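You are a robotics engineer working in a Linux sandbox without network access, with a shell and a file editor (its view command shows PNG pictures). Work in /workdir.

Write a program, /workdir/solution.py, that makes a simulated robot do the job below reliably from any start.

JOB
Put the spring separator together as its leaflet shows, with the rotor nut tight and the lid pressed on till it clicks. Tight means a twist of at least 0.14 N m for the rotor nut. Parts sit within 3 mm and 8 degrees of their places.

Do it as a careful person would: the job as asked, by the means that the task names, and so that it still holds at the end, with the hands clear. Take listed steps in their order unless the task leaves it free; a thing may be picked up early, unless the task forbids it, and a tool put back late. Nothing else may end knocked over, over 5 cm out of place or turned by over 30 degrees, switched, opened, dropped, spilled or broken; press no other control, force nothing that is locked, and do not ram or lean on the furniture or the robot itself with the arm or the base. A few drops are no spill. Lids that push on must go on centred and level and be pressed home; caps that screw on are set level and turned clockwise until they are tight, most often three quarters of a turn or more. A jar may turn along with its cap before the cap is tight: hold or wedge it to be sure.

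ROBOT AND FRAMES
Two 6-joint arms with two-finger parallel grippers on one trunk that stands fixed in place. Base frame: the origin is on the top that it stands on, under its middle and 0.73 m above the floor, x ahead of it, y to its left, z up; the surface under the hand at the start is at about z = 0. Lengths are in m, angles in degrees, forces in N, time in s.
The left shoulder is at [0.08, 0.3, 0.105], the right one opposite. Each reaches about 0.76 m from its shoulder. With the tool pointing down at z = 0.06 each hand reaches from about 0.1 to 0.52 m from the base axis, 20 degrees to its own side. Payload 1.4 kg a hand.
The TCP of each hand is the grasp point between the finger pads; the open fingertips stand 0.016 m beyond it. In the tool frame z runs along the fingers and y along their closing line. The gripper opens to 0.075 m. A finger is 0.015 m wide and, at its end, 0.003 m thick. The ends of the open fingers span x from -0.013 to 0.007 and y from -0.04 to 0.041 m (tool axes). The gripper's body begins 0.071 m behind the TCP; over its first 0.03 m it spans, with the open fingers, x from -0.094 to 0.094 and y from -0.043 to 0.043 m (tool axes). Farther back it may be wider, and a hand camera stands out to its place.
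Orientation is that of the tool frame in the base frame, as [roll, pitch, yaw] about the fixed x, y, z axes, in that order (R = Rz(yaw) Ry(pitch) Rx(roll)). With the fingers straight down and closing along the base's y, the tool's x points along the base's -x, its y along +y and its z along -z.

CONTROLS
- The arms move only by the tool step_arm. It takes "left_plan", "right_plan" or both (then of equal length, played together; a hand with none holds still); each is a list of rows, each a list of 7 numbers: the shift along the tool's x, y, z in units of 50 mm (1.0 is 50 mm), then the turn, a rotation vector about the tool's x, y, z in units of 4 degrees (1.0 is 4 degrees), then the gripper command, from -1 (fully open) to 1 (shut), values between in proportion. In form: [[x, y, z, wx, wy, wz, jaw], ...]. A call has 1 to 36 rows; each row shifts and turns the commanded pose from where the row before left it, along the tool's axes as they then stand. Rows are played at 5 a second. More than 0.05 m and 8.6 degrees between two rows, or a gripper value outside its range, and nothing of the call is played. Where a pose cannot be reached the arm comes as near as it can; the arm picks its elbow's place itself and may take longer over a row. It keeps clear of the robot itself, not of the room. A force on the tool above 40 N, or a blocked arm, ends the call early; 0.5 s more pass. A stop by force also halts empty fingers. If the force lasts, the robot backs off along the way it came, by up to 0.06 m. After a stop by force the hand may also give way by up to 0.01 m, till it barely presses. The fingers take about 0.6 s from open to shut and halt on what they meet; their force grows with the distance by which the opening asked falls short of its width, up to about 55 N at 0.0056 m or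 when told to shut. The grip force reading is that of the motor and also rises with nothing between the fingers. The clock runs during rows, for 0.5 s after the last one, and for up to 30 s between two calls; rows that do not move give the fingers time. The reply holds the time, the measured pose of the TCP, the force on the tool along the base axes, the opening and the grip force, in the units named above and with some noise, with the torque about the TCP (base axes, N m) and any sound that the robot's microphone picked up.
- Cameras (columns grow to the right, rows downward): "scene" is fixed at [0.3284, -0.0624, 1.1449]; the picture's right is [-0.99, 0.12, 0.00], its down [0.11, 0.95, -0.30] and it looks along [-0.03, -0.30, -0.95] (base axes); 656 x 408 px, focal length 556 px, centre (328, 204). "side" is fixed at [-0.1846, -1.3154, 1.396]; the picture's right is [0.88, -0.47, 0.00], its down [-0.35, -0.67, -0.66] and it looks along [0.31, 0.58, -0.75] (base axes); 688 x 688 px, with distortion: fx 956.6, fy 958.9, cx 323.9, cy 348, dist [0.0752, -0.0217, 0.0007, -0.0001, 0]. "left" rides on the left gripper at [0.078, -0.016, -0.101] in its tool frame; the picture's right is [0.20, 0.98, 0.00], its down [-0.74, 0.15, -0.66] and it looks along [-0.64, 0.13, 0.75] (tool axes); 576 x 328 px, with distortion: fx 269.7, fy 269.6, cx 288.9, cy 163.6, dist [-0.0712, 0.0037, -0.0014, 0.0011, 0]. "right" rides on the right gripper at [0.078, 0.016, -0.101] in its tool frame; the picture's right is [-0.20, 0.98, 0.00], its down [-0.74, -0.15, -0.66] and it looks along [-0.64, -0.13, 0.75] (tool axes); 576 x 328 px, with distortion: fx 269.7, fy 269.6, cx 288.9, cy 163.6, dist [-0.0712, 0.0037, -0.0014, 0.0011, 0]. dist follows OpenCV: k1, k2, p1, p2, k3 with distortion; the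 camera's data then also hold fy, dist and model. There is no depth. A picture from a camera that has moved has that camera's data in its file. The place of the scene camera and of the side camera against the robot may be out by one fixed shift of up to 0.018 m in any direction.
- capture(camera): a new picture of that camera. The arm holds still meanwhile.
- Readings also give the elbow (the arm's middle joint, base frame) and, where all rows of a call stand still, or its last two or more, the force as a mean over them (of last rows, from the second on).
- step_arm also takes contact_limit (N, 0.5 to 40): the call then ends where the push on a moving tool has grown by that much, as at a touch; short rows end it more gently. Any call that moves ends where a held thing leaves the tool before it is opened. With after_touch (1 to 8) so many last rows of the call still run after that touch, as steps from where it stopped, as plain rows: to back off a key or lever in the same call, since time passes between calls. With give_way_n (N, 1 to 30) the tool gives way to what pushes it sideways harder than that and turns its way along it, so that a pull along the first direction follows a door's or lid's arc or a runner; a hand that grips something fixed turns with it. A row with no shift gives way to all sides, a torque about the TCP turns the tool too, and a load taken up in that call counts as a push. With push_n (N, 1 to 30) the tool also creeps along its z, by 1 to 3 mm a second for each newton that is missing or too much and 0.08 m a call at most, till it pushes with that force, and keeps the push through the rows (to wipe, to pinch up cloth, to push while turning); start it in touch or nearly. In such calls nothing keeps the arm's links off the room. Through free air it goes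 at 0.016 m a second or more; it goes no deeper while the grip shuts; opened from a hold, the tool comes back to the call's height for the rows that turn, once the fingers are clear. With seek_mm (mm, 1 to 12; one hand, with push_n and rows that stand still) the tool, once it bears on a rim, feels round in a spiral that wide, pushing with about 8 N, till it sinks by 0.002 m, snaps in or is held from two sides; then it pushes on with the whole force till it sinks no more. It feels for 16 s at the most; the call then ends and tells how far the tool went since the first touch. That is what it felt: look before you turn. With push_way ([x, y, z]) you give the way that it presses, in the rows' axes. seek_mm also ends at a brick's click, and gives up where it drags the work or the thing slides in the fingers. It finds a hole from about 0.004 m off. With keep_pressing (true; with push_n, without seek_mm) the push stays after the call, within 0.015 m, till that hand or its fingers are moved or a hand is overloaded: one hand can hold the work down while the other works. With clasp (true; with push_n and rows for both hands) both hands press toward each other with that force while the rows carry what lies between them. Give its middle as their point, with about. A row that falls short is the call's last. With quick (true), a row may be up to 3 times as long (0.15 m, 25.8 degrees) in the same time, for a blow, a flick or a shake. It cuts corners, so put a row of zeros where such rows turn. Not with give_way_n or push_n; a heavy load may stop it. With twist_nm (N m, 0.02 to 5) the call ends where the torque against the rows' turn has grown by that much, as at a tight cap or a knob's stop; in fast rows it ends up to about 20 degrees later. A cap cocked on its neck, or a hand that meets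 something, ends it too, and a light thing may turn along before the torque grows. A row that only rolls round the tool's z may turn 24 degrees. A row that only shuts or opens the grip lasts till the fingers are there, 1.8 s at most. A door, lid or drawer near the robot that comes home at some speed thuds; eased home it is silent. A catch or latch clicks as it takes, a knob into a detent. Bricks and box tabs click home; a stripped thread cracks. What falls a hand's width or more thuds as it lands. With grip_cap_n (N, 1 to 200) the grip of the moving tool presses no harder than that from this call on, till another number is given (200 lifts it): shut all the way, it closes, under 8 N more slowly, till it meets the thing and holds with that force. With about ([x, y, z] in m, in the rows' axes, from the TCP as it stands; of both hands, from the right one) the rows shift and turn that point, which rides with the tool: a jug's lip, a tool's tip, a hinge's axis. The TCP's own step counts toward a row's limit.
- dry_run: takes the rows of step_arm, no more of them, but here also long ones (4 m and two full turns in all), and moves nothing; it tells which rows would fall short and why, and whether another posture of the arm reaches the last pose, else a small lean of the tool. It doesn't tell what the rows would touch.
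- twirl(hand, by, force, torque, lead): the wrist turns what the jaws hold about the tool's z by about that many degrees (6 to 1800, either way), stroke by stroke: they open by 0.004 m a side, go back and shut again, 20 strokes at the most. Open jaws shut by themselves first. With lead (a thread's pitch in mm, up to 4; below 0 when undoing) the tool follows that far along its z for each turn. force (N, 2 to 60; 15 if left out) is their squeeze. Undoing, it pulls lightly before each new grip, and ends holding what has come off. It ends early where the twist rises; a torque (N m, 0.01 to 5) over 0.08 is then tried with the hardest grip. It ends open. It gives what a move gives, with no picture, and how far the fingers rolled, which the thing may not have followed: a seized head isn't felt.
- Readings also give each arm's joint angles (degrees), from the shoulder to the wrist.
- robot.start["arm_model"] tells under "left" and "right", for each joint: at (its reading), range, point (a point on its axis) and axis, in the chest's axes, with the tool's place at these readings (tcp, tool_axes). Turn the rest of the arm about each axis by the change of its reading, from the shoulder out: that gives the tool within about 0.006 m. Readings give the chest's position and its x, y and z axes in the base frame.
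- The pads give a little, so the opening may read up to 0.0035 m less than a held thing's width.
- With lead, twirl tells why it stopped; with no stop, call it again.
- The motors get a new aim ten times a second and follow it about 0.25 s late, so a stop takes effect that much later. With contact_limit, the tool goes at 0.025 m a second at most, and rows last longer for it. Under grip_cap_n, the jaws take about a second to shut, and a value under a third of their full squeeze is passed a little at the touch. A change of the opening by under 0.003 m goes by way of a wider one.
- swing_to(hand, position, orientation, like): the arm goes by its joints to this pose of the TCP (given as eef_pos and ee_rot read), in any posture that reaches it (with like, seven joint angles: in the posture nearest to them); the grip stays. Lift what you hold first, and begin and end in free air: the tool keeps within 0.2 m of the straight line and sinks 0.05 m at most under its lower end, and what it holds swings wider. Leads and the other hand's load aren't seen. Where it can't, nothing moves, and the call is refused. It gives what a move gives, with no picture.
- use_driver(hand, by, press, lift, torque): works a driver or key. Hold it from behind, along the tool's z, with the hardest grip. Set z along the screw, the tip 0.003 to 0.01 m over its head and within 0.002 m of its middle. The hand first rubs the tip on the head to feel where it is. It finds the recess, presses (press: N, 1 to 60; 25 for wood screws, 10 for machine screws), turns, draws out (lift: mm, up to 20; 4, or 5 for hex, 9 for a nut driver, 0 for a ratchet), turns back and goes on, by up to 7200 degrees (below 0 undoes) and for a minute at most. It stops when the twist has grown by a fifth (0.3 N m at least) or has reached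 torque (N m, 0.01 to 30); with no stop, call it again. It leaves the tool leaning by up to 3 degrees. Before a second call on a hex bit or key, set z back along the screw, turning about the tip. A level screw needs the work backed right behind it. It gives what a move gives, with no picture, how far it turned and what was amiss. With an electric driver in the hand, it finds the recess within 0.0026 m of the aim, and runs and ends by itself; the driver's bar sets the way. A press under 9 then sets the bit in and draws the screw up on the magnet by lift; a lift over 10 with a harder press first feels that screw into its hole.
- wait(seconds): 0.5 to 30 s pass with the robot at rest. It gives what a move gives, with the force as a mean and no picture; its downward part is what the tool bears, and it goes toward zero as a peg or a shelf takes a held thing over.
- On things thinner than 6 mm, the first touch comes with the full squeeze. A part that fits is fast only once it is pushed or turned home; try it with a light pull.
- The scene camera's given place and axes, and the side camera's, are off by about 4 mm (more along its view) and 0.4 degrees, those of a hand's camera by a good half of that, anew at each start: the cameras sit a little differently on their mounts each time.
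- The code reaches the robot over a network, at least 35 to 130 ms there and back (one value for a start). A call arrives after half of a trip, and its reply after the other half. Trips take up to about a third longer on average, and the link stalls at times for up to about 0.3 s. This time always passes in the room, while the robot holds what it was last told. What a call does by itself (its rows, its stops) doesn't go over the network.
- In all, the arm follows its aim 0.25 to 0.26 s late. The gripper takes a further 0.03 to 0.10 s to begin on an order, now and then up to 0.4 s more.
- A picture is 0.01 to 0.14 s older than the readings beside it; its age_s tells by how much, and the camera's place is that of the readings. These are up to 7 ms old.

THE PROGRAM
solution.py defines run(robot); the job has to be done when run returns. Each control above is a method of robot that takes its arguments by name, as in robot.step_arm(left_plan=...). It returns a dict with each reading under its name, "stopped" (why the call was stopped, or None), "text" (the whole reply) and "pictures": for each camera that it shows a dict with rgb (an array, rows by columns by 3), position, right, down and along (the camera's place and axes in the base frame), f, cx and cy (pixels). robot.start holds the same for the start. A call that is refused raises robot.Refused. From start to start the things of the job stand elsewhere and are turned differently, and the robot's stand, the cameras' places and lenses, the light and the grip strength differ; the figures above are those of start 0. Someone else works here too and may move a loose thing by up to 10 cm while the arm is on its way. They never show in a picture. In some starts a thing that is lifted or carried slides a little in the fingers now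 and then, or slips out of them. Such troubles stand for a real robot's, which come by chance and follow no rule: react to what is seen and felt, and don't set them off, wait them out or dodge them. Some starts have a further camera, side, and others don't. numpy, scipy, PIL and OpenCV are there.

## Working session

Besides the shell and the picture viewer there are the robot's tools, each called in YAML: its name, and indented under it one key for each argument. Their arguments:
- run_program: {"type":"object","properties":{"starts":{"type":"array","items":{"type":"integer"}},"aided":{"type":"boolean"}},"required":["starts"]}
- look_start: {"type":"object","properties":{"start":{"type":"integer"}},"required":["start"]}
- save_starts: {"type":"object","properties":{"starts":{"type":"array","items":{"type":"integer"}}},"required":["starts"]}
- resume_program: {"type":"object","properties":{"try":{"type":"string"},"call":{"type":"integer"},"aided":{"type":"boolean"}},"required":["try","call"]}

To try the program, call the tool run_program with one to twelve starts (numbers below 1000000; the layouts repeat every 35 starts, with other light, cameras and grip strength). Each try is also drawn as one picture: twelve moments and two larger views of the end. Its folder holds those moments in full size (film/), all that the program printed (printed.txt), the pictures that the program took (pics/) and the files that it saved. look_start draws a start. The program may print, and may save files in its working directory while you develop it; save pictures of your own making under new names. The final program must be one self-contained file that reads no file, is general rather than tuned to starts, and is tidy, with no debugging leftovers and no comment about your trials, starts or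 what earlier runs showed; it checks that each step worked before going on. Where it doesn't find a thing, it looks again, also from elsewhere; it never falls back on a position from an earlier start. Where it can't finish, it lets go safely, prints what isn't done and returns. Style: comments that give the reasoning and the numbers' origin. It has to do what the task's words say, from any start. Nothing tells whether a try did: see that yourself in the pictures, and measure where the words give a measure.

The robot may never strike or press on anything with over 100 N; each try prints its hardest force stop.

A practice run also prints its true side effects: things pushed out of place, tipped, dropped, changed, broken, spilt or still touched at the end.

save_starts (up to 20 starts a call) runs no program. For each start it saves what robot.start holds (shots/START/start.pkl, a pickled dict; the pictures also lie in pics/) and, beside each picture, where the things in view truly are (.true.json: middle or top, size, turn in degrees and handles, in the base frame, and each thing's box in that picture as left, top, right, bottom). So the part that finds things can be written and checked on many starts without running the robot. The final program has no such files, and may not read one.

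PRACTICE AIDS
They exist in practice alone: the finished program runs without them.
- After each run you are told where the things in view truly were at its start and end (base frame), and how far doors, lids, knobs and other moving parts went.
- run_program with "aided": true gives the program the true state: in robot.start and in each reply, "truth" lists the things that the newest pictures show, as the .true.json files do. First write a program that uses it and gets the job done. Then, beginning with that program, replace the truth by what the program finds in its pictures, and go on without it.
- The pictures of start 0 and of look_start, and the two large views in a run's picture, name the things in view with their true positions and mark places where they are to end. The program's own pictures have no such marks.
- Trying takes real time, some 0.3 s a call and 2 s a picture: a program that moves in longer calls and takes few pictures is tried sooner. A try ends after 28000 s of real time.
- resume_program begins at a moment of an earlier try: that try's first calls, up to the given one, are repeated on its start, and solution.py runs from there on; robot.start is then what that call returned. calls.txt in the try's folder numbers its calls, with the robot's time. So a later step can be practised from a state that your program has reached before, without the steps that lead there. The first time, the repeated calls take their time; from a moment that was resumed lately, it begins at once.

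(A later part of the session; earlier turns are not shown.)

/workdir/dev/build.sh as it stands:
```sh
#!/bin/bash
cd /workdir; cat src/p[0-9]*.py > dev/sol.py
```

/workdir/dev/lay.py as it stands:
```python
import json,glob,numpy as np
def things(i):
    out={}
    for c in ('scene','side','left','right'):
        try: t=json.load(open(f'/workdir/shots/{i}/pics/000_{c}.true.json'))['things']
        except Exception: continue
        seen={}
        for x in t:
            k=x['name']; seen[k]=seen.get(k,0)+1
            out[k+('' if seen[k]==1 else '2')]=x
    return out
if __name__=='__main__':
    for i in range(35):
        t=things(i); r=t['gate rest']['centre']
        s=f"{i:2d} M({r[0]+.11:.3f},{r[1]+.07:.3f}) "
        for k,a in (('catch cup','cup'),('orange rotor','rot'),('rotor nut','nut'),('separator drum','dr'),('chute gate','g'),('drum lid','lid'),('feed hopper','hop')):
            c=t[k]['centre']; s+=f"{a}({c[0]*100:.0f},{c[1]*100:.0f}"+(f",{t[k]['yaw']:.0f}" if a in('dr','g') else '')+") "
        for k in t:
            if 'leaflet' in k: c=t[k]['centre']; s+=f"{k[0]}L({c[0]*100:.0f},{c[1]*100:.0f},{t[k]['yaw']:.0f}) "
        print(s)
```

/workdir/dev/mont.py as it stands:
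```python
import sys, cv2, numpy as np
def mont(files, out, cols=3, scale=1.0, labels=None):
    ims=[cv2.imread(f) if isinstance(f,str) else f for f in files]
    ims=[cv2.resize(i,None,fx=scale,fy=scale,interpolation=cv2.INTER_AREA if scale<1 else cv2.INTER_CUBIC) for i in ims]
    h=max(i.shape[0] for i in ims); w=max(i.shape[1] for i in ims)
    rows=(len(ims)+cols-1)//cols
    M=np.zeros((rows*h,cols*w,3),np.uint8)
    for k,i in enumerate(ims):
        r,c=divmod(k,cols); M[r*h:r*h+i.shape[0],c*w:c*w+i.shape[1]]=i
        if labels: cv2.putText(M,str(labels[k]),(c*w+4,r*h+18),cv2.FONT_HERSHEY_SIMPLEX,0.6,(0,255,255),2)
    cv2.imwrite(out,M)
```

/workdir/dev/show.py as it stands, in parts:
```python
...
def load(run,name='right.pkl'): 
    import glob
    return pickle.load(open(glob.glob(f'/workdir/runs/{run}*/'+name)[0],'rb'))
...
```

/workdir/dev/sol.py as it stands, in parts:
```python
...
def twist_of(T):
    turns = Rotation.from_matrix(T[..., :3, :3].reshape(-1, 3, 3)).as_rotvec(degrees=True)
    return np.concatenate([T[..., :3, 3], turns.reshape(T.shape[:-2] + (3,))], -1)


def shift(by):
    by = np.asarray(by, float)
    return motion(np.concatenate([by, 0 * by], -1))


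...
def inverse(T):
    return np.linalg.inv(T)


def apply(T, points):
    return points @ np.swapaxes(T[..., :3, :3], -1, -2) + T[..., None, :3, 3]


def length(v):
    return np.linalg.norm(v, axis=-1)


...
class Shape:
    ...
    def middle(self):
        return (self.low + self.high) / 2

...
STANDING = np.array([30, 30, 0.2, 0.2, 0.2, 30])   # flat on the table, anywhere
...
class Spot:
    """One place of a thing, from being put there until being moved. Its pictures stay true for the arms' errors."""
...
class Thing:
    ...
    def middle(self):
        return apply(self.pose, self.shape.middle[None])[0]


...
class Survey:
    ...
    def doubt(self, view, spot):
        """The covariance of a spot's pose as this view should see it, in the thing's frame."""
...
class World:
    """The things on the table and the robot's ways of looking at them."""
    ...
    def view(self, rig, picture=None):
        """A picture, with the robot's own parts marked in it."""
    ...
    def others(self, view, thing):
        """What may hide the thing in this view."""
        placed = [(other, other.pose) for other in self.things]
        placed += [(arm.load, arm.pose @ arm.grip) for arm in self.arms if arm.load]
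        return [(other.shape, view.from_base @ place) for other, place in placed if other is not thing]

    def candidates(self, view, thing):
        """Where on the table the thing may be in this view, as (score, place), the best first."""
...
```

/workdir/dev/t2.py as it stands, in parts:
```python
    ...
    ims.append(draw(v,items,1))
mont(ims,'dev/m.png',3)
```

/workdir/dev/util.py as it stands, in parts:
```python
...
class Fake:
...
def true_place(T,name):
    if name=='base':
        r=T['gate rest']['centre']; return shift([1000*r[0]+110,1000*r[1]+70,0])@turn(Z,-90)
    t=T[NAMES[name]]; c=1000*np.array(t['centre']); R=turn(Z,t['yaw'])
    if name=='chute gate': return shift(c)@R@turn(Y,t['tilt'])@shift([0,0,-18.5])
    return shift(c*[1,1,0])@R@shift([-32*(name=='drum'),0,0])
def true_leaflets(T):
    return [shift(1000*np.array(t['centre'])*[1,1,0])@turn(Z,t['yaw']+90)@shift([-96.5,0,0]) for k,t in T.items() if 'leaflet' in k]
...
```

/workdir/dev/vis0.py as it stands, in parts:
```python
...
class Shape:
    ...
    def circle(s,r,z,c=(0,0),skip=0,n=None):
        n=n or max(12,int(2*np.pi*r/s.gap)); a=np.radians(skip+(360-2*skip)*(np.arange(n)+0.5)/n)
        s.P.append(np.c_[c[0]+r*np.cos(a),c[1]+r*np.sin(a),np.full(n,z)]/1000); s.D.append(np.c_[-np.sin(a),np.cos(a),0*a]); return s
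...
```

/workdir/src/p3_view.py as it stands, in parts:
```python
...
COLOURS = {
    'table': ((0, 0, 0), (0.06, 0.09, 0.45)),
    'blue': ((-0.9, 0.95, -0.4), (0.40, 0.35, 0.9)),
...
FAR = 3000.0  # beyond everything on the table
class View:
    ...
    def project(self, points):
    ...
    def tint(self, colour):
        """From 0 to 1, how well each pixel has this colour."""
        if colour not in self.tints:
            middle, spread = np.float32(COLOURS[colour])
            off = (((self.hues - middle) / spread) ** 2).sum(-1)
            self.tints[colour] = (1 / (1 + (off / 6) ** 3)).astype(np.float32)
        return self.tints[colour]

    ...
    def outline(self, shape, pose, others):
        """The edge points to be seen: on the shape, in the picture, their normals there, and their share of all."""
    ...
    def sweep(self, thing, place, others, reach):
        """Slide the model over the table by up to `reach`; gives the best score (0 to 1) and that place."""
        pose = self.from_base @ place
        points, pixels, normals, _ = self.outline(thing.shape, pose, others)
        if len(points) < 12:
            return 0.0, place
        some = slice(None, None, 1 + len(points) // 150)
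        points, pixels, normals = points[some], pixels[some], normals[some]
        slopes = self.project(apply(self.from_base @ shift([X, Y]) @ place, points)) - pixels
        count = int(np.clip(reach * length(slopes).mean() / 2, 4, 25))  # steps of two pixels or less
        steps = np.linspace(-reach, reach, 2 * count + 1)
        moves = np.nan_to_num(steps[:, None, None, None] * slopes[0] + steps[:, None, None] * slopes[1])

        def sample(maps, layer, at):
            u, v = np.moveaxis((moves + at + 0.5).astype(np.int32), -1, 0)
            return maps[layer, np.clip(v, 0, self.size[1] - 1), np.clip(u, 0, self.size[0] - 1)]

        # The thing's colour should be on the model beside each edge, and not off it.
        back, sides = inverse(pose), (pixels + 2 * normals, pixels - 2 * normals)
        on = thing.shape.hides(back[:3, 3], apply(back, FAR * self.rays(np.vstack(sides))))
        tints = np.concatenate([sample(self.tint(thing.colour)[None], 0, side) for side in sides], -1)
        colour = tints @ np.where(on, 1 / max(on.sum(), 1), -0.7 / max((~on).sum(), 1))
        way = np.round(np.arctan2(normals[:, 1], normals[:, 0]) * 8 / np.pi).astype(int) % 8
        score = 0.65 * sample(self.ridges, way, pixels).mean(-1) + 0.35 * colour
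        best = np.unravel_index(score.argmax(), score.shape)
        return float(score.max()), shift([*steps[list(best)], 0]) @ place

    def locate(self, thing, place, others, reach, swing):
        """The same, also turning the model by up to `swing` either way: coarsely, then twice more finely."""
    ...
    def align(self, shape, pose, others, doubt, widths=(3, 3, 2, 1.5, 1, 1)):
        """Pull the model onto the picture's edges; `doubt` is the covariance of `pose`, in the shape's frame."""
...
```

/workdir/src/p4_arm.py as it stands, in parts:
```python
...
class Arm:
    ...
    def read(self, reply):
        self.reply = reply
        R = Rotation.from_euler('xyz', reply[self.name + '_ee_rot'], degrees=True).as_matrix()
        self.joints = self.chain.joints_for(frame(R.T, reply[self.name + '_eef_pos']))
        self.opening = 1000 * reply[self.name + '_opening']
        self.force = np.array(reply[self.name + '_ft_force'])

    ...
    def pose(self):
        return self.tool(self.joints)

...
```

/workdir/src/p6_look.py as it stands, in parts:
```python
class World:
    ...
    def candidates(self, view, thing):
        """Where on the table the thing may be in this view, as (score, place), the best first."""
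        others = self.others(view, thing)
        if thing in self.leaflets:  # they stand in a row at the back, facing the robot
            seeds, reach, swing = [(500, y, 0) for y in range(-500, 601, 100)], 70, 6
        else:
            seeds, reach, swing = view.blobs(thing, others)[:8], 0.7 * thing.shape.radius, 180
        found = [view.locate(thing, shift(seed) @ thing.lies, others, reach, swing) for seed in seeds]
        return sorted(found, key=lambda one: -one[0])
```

```bash
cd /workdir; python3 - <<'E'
s=open('src/p3_view.py').read()
a=s.index("    'table':"); b=s.index("}\nFAR")
s=s[:a]+'''    'blue': ((-0.72, 0.82, -0.6), (0.22, 0.16, 0.8)),
    'orange': ((0.46, -0.65, -0.25), (0.12, 0.35, 0.6)),
    'grey': ((-0.23, 0.27, 0.05), (0.035, 0.045, 0.3)),
    'steel': ((-0.20, 0.24, 0.3), (0.045, 0.055, 0.33)),
    'cream': ((-0.16, 0.135, 0.35), (0.03, 0.04, 0.3)),
    'black': ((-0.18, 0.24, -0.72), (0.055, 0.07, 0.28)),
    'paper': ((-0.20, 0.21, 0.55), (0.04, 0.05, 0.25)),
    'wood': ((0.08, -0.12, -0.15), (0.025, 0.05, 0.4)),
'''+s[b:]
open('src/p3_view.py','w').write(s)
E
dev/build.sh; cat > dev/t4.py <<'E'
from util import *
from multiprocessing import Pool
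cv2.setNumThreads(1)
def job(i):
    res=[]
    for ci in (0,1):
        w=World(Fake(i)); T=true_things(i); v=w.view(w.cameras[ci]); t0=time.time()
        c=w.candidates(v,w.leaflets[0]); tl=true_leaflets(T); got=[]
        for s,p in c:
            if all(abs(p[1,3]-g[1][1,3])>400 for g in got): got.append((s,p))
        for s,p in got[:3]:
            d=min((length((p-q)[:2,3]) for q in tl),default=-1); res.append((i,ci,'leaflet',s,d,p[:2,3]))
        for t,(s,p) in zip(w.leaflets,got):
            if s>0.45: t.spot=Spot(p,STANDING)
        for t in [w.base,w.drum,w.lid,w.cup,w.hopper,w.rotor,w.rest,w.gate,w.nut]:
            c=w.candidates(v,t); tp=true_place(T,t.name); m=lambda p:apply(p,t.shape.middle[None])[0]
            share=v.outline(t.shape,v.from_base@tp,w.others(v,t))[3]
            good=[(s,p) for s,p in c if length(m(p)-m(tp))<32]; bad=[(s,p) for s,p in c if length(m(p)-m(tp))>=32]
            yaw=twist_of(good[0][1]@inverse(tp))[5] if good and t.period else 0
            if t.period: yaw=(yaw+t.period/2)%t.period-t.period/2
            res.append((i,ci,t.name,good[0][0] if good else 0,bad[0][0] if bad else 0,share,yaw,m(bad[0][1]) if bad else 0,(m(good[0][1])-m(tp))[:2] if good else None))
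            if good: t.spot=Spot(good[0][1],STANDING)
        res.append((i,ci,'time',time.time()-t0))
    return res
if __name__=='__main__':
    R=sum(Pool(2).map(job,range(35)),[]); pickle.dump(R,open('dev/t4.pkl','wb'))
    print('time',np.mean([r[3] for r in R if r[2]=='time']))
    for ci in (0,1):
        L=[r for r in R if r[2]=='leaflet' and r[1]==ci]
        print('leaflet good',np.sort([r[3] for r in L if r[4]<40]),'bad',[(r[0],round(r[3],2),r[5].round()) for r in L if r[4]>=40 and r[3]>0.35])
        for n in ['base','drum','lid','catch cup','hopper','rotor','gate rest','chute gate','rotor nut']:
            L=[r for r in R if r[2]==n and r[1]==ci]
            print(n,ci,'good',np.percentile([r[3] for r in L if r[5]>0.7],[0,10,50]),'bad',np.percentile([r[4] for r in L],[50,90,100]),'yaw',np.percentile([abs(r[6]) for r in L],[50,90,100]),
              'fails',[(r[0],round(r[3],2),round(r[4],2),round(r[5],1)) for r in L if r[3]<r[4]+0.03 and r[5]>0.5])
E
OMP_NUM_THREADS=1 OPENBLAS_NUM_THREADS=1 timeout 570 python3 dev/t4.py
```

```text
time 9.814064581053598
leaflet good [0.47 0.55 0.56 0.58 0.59 0.6  0.6  0.63 0.63 0.63 0.63 0.63 0.63 0.64 0.65 0.65 0.65 0.65 0.67 0.67 0.68 0.68 0.69 0.69 0.7  0.71 0.72 0.72 0.73 0.73 0.73 0.74 0.76 0.77 0.77 0.78 0.78 0.79 0.8
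 0.83 0.84 0.85 0.87 0.89 0.91 0.91 0.92 0.93 0.94 0.94] bad [(0, 0.62, array([ 544., -419.])), (0, 0.35, array([518.,   0.])), (1, 0.61, array([ 525., -517.])), (1, 0.41, array([537., 306.])), (2, 0.76, array([524., 586.])), (4, 0.75, array([ 481., -506.])), (4, 0.43, array([542., -81.])), (5, 0.41, array([ 450., -472.])), (5, 0.41, array([491., 351.])), (7, 0.78, array([521., 607.])), (11, 0.36, array([515., 283.])), (13, 0.36, array([543., 284.])), (14, 0.92, array([490., 629.])), (14, 0.91, array([ 429., -556.])), (16, 0.54, array([450., 576.])), (16, 0.52, array([ 432., -515.])), (17, 0.9, array([554., 579.])), (21, 0.59, array([573., 557.])), (23, 0.37, array([ 447., -558.])), (25, 0.89, array([ 527., -214.])), (26, 0.68, array([ 428., -582.])), (29, 0.8, array([ 527., -224.])), (30, 0.81, array([580., 488.])), (31, 0.47, array([ 515., -450.])), (32, 0.5, array([532., 341.])), (33, 0.86, array([ 536., -259.]))]
base 0 good [0.65 0.69 0.72] bad [0.52 0.64 0.73] yaw [0.49 1.43 3.16] fails [(9, 0.73, 0.73, 1.0), (15, 0.69, 0.7, 1.0)]
drum 0 good [0.   0.78 0.83] bad [0.41 0.57 0.71] yaw [0.79 1.94 2.8 ] fails [(19, 0, 0.71, 1.0), (20, 0, 0.67, 1.0), (24, 0, 0.44, 1.0)]
lid 0 good [0.73 0.78 0.82] bad [0.48 0.54 0.73] yaw [0. 0. 0.] fails []
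catch cup 0 good [0.8  0.82 0.85] bad [0.58 0.63 0.67] yaw [0. 0. 0.] fails []
hopper 0 good [0.72 0.74 0.78] bad [0.55 0.62 0.71] yaw [0. 0. 0.] fails []
rotor 0 good [0.64 0.67 0.72] bad [0.   0.24 0.43] yaw [ 2.25  7.46 21.  ] fails []
gate rest 0 good [0.47 0.56 0.62] bad [0.32 0.37 0.53] yaw [0.   3.75 3.75] fails []
chute gate 0 good [0.57 0.59 0.67] bad [0.61 0.69 0.73] yaw [  1.75   5.25 149.96] fails [(0, 0.62, 0.65, 1.0), (1, 0.59, 0.59, 1.0), (7, 0.59, 0.69, 1.0), (9, 0.61, 0.68, 1.0), (10, 0.63, 0.64, 1.0), (13, 0.61, 0.73, 1.0), (15, 0.59, 0.58, 1.0), (17, 0.66, 0.66, 1.0), (19, 0.57, 0.54, 1.0), (20, 0.59, 0.65, 1.0), (22, 0.67, 0.64, 1.0), (23, 0.7, 0.7, 1.0), (24, 0.63, 0.65, 1.0), (27, 0.74, 0.73, 1.0), (31, 0.62, 0.63, 1.0), (33, 0.62, 0.7, 1.0)]
rotor nut 0 good [0.76 0.8  0.86] bad [0.52 0.59 0.61] yaw [0. 0. 0.] fails [(20, 0, 0.5, 0.6)]
leaflet good [0.44 0.46 0.47 0.48 0.48 0.5  0.51 0.51 0.51 0.52 0.53 0.53 0.54 0.55 0.55 0.55 0.55 0.55 0.56 0.56 0.56 0.56 0.57 0.57 0.57 0.58 0.59 0.59 0.59 0.6  0.6  0.61 0.62 0.64 0.66 0.66 0.66 0.7  0.76
 0.76 0.79 0.81 0.83 0.87] bad [(0, 0.65, array([ 548., -429.])), (0, 0.44, array([580., 605.])), (1, 0.53, array([531., 299.])), (4, 0.44, array([461., 314.])), (7, 0.76, array([589., 649.])), (16, 0.44, array([454., 414.])), (20, 0.41, array([530., 270.])), (21, 0.58, array([512., 144.])), (21, 0.42, array([ 524., -273.])), (22, 0.67, array([474., 349.])), (25, 0.55, array([ 523., -225.])), (29, 0.55, array([ 527., -225.])), (29, 0.43, array([517., 184.])), (30, 0.38, array([439., 331.])), (33, 0.55, array([ 543., -256.])), (33, 0.35, array([560., 153.])), (34, 0.46, array([488., 314.]))]
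base 1 good [0.55 0.66 0.7 ] bad [0.47 0.6  0.72] yaw [  0.43   1.21 178.81] fails [(9, 0.66, 0.65, 0.8), (13, 0.44, 0.57, 0.5), (17, 0.69, 0.72, 0.6)]
drum 1 good [0.   0.12 0.78] bad [0.38 0.55 0.8 ] yaw [  0.5   29.13 137.98] fails [(1, 0, 0.54, 0.9), (14, 0.65, 0.63, 1.0), (21, 0, 0.8, 0.7), (26, 0, 0.34, 0.6), (29, 0, 0.63, 1.0)]
lid 1 good [0.65 0.78 0.83] bad [0.43 0.49 0.57] yaw [0. 0. 0.] fails []
catch cup 1 good [0.73 0.79 0.83] bad [0.49 0.55 0.83] yaw [0. 0. 0.] fails [(22, 0.78, 0.83, 0.7)]
hopper 1 good [0.71 0.72 0.75] bad [0.55 0.6  0.64] yaw [0. 0. 0.] fails []
rotor 1 good [0.64 0.66 0.72] bad [0.3  0.52 0.71] yaw [1.06 3.15 7.69] fails []
gate rest 1 good [0.45 0.55 0.63] bad [0.32 0.37 0.42] yaw [0.   0.   3.75] fails []
chute gate 1 good [0.55 0.61 0.66] bad [0.56 0.64 0.83] yaw [  2.     5.15 173.19] fails [(1, 0.55, 0.57, 0.9), (14, 0.66, 0.76, 1.0), (18, 0.55, 0.57, 0.9), (20, 0.61, 0.61, 1.0), (22, 0.64, 0.63, 1.0), (27, 0.69, 0.83, 1.0), (32, 0.69, 0.7, 1.0), (33, 0.64, 0.64, 1.0)]
rotor nut 1 good [0.   0.   0.65] bad [0.47 0.59 0.68] yaw [0. 0. 0.] fails [(0, 0, 0.45, 1.0), (3, 0.6, 0.59, 1.0), (5, 0, 0.57, 1.0), (12, 0, 0.43, 1.0), (18, 0, 0.47, 1.0), (21, 0, 0.37, 1.0), (26, 0, 0.46, 1.0), (30, 0, 0.44, 0.8)]
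```

```bash
cd /workdir; python3 - <<'E'
s=open('src/p3_view.py').read()
s=s.replace('''        points, pixels, normals, _ = self.outline(thing.shape, pose, others)
        if len(points) < 12:
            return 0.0, place''','''        points, pixels, normals, share = self.outline(thing.shape, pose, others)
        if len(points) < 12:
            return 0.0, place''')
s=s.replace("return float(score.max()), shift([*steps[list(best)], 0]) @ place","return float(score.max()) * min(1, 0.5 + share), shift([*steps[list(best)], 0]) @ place")
s=s.replace("self.tints[colour] = (1 / (1 + (off / 6) ** 3)).astype(np.float32)","self.tints[colour] = np.float32((self.robot_depth == FAR) / (1 + (off / 6) ** 3))")
open('src/p3_view.py','w').write(s)
s=open('src/p6_look.py').read()
a=s.index("        found = [view.locate")
s=s[:a]+'''        found = []
        for seed in seeds:
            score, place = view.locate(thing, shift(seed) @ thing.lies, others, reach, swing)
            if score > 0.35:
                found.append((score, place, self.fit(view, thing, Spot(place, STANDING), others)))
        return sorted([f for f in found if f[2]], key=lambda one: -one[0])

    def fit(self, view, thing, spot, others):
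        return view.align(thing.shape, view.from_base @ spot.pose, others, self.survey.doubt(view, spot), (1.5, 1.5, 1, 1))


'''
open('src/p6_look.py','w').write(s)
E
dev/build.sh; cat > dev/t4.py <<'E'
from util import *
from multiprocessing import Pool
cv2.setNumThreads(1)
def job(i):
    res=[]
    for ci in (0,1):
        w=World(Fake(i)); T=true_things(i); v=w.view(w.cameras[ci]); t0=time.time()
        m=lambda p:apply(p,t.shape.middle[None])[0]
        def rec(t,c,tps):
            for s,p,f in c:
                d=min((length(m(p)-m(tp)) for tp in tps),default=999); uv=v.project(apply(f.pose,t.shape.middle[None]))[0]
                r=max(14,t.shape.radius*v.focal[0]/f.pose[2,3]*1.2)
                M=np.array([[60/r,0,60-60/r*uv[0]],[0,60/r,60-60/r*uv[1]]]); im=cv2.warpAffine(v.rgb[...,::-1].astype(np.uint8),np.nan_to_num(M),(120,120),flags=cv2.INTER_CUBIC)
                for u in v.outline(t.shape,f.pose,w.others(v,t))[1]: cv2.circle(im,tuple((M@np.r_[u,1]).round().astype(int)),0,(0,255,0))
                res.append(dict(i=i,ci=ci,name=t.name,s=s,m=f.matched,share=f.share,d=d,im=im,p=m(p)))
        t=w.leaflets[0]; c=w.candidates(v,t); got=[]
        for x in sorted(c,key=lambda x:-x[0]*x[2].matched):
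            if all(abs(x[1][1,3]-g[1][1,3])>400 for g in got): got.append(x)
        rec(t,got,true_leaflets(T))
        for t,(s,p,f) in zip(w.leaflets,got):
            if s>0.45 and f.matched>0.6: t.spot=Spot(p,STANDING)
        for t in [w.base,w.drum,w.lid,w.cup,w.hopper,w.rotor,w.rest,w.gate,w.nut]:
            c=w.candidates(v,t); tp=true_place(T,t.name); rec(t,c,[tp])
            good=[x for x in c if length(m(x[1])-m(tp))<32]
            if good: t.spot=Spot(good[0][1],STANDING)
            else: res.append(dict(i=i,ci=ci,name=t.name,s=0,m=0,d=0,share=v.outline(t.shape,v.from_base@tp,w.others(v,t))[3],im=None))
    return res
if __name__=='__main__':
    R=sum(Pool(2).map(job,range(35)),[]); pickle.dump(R,open('dev/t4.pkl','wb'))
E
cat > dev/t4b.py <<'E'
from util import *
R=pickle.load(open('dev/t4.pkl','rb')); ims=[];lab=[]
for n in ['leaflet','base','drum','lid','catch cup','hopper','rotor','gate rest','chute gate','rotor nut']:
  for ci in (0,1):
    L=[r for r in R if r['name']==n and r['ci']==ci]; key=lambda r:r['s']*r['m']
    best={}
    for r in L:
        if r['d']<36 and (r['i'] not in best or key(r)>key(best[r['i']])): best[r['i']]=r
    G=sorted(best.values(),key=key); B=sorted([r for r in L if r['d']>=36],key=key)[::-1]
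    print(n,ci,'missed',[(r['i'],round(r['share'],1)) for r in G if r['s']==0 and r['share']>0.5],'good',np.percentile([key(r) for r in G if r['s']>0],[0,10,50]),'bad',np.array([key(r) for r in B[:6]]))
    for r in [r for r in G if r['s']>0][:4]+(B+[None]*4)[:4]:
        im=np.zeros((150,120,3),np.uint8)
        if r:
            im[:120]=r['im']; cv2.putText(im,f"{r['i']}/{ci} d{r['d']:.0f}",(0,132),0,0.42,(0,255,255)); cv2.putText(im,f"{r['s']:.2f} {r['m']:.2f} {r['share']:.1f}",(0,146),0,0.42,(0,255,255))
        ims.append(im)
mont(ims,'dev/m.png',16)
E
export OMP_NUM_THREADS=1 OPENBLAS_NUM_THREADS=1; timeout 570 python3 dev/t4.py; python3 dev/t4b.py
```

```text
leaflet 0 missed [] good [0.43 0.49 0.61] bad [0.88 0.82 0.76 0.54 0.53 0.46]
leaflet 1 missed [] good [0.32 0.35 0.42] bad [0.53 0.52 0.45 0.42 0.41 0.39]
base 0 missed [] good [0.51 0.54 0.6 ] bad [0.39 0.32 0.27 0.27 0.26 0.26]
base 1 missed [] good [0.18 0.41 0.52] bad [0.31 0.31 0.25 0.25 0.23 0.18]
drum 0 missed [(19, 1.0), (20, 1.0), (24, 1.0)] good [0.64 0.65 0.71] bad [0.52 0.5  0.28 0.26 0.24 0.23]
drum 1 missed [(1, 0.9), (21, 0.7), (26, 0.6), (29, 1.0)] good [0.14 0.52 0.63] bad [0.76 0.49 0.23 0.23 0.22 0.21]
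lid 0 missed [] good [0.62 0.69 0.78] bad [0.28 0.26 0.24 0.24 0.24 0.23]
lid 1 missed [] good [0.45 0.58 0.63] bad [0.21 0.2  0.19 0.18 0.18 0.17]
catch cup 0 missed [] good [0.36 0.53 0.7 ] bad [0.36 0.33 0.32 0.31 0.31 0.31]
catch cup 1 missed [] good [0.5  0.6  0.68] bad [0.28 0.23 0.21 0.18 0.18 0.18]
hopper 0 missed [] good [0.34 0.59 0.66] bad [0.43 0.36 0.32 0.31 0.28 0.27]
hopper 1 missed [] good [0.51 0.54 0.6 ] bad [0.32 0.32 0.3  0.3  0.28 0.28]
rotor 0 missed [] good [0.48 0.55 0.63] bad []
rotor 1 missed [] good [0.28 0.53 0.6 ] bad [0.29 0.22 0.22 0.18 0.15 0.15]
gate rest 0 missed [] good [0.36 0.42 0.53] bad [0.24 0.13 0.12 0.1  0.1  0.09]
gate rest 1 missed [] good [0.35 0.47 0.55] bad [0.17 0.16 0.14 0.14 0.1 ]
chute gate 0 missed [] good [0.42 0.5  0.58] bad [0.57 0.48 0.46 0.46 0.45 0.45]
chute gate 1 missed [] good [0.3  0.45 0.54] bad [0.56 0.49 0.43 0.38 0.32 0.31]
rotor nut 0 missed [(20, 0.6)] good [0.64 0.68 0.74] bad [0.42 0.4  0.37 0.35 0.34 0.34]
rotor nut 1 missed [(0, 1.0), (5, 1.0), (12, 1.0), (18, 1.0), (21, 1.0), (26, 1.0), (30, 0.8)] good [0.36 0.44 0.51] bad [0.48 0.34 0.33 0.33 0.31 0.28]
```

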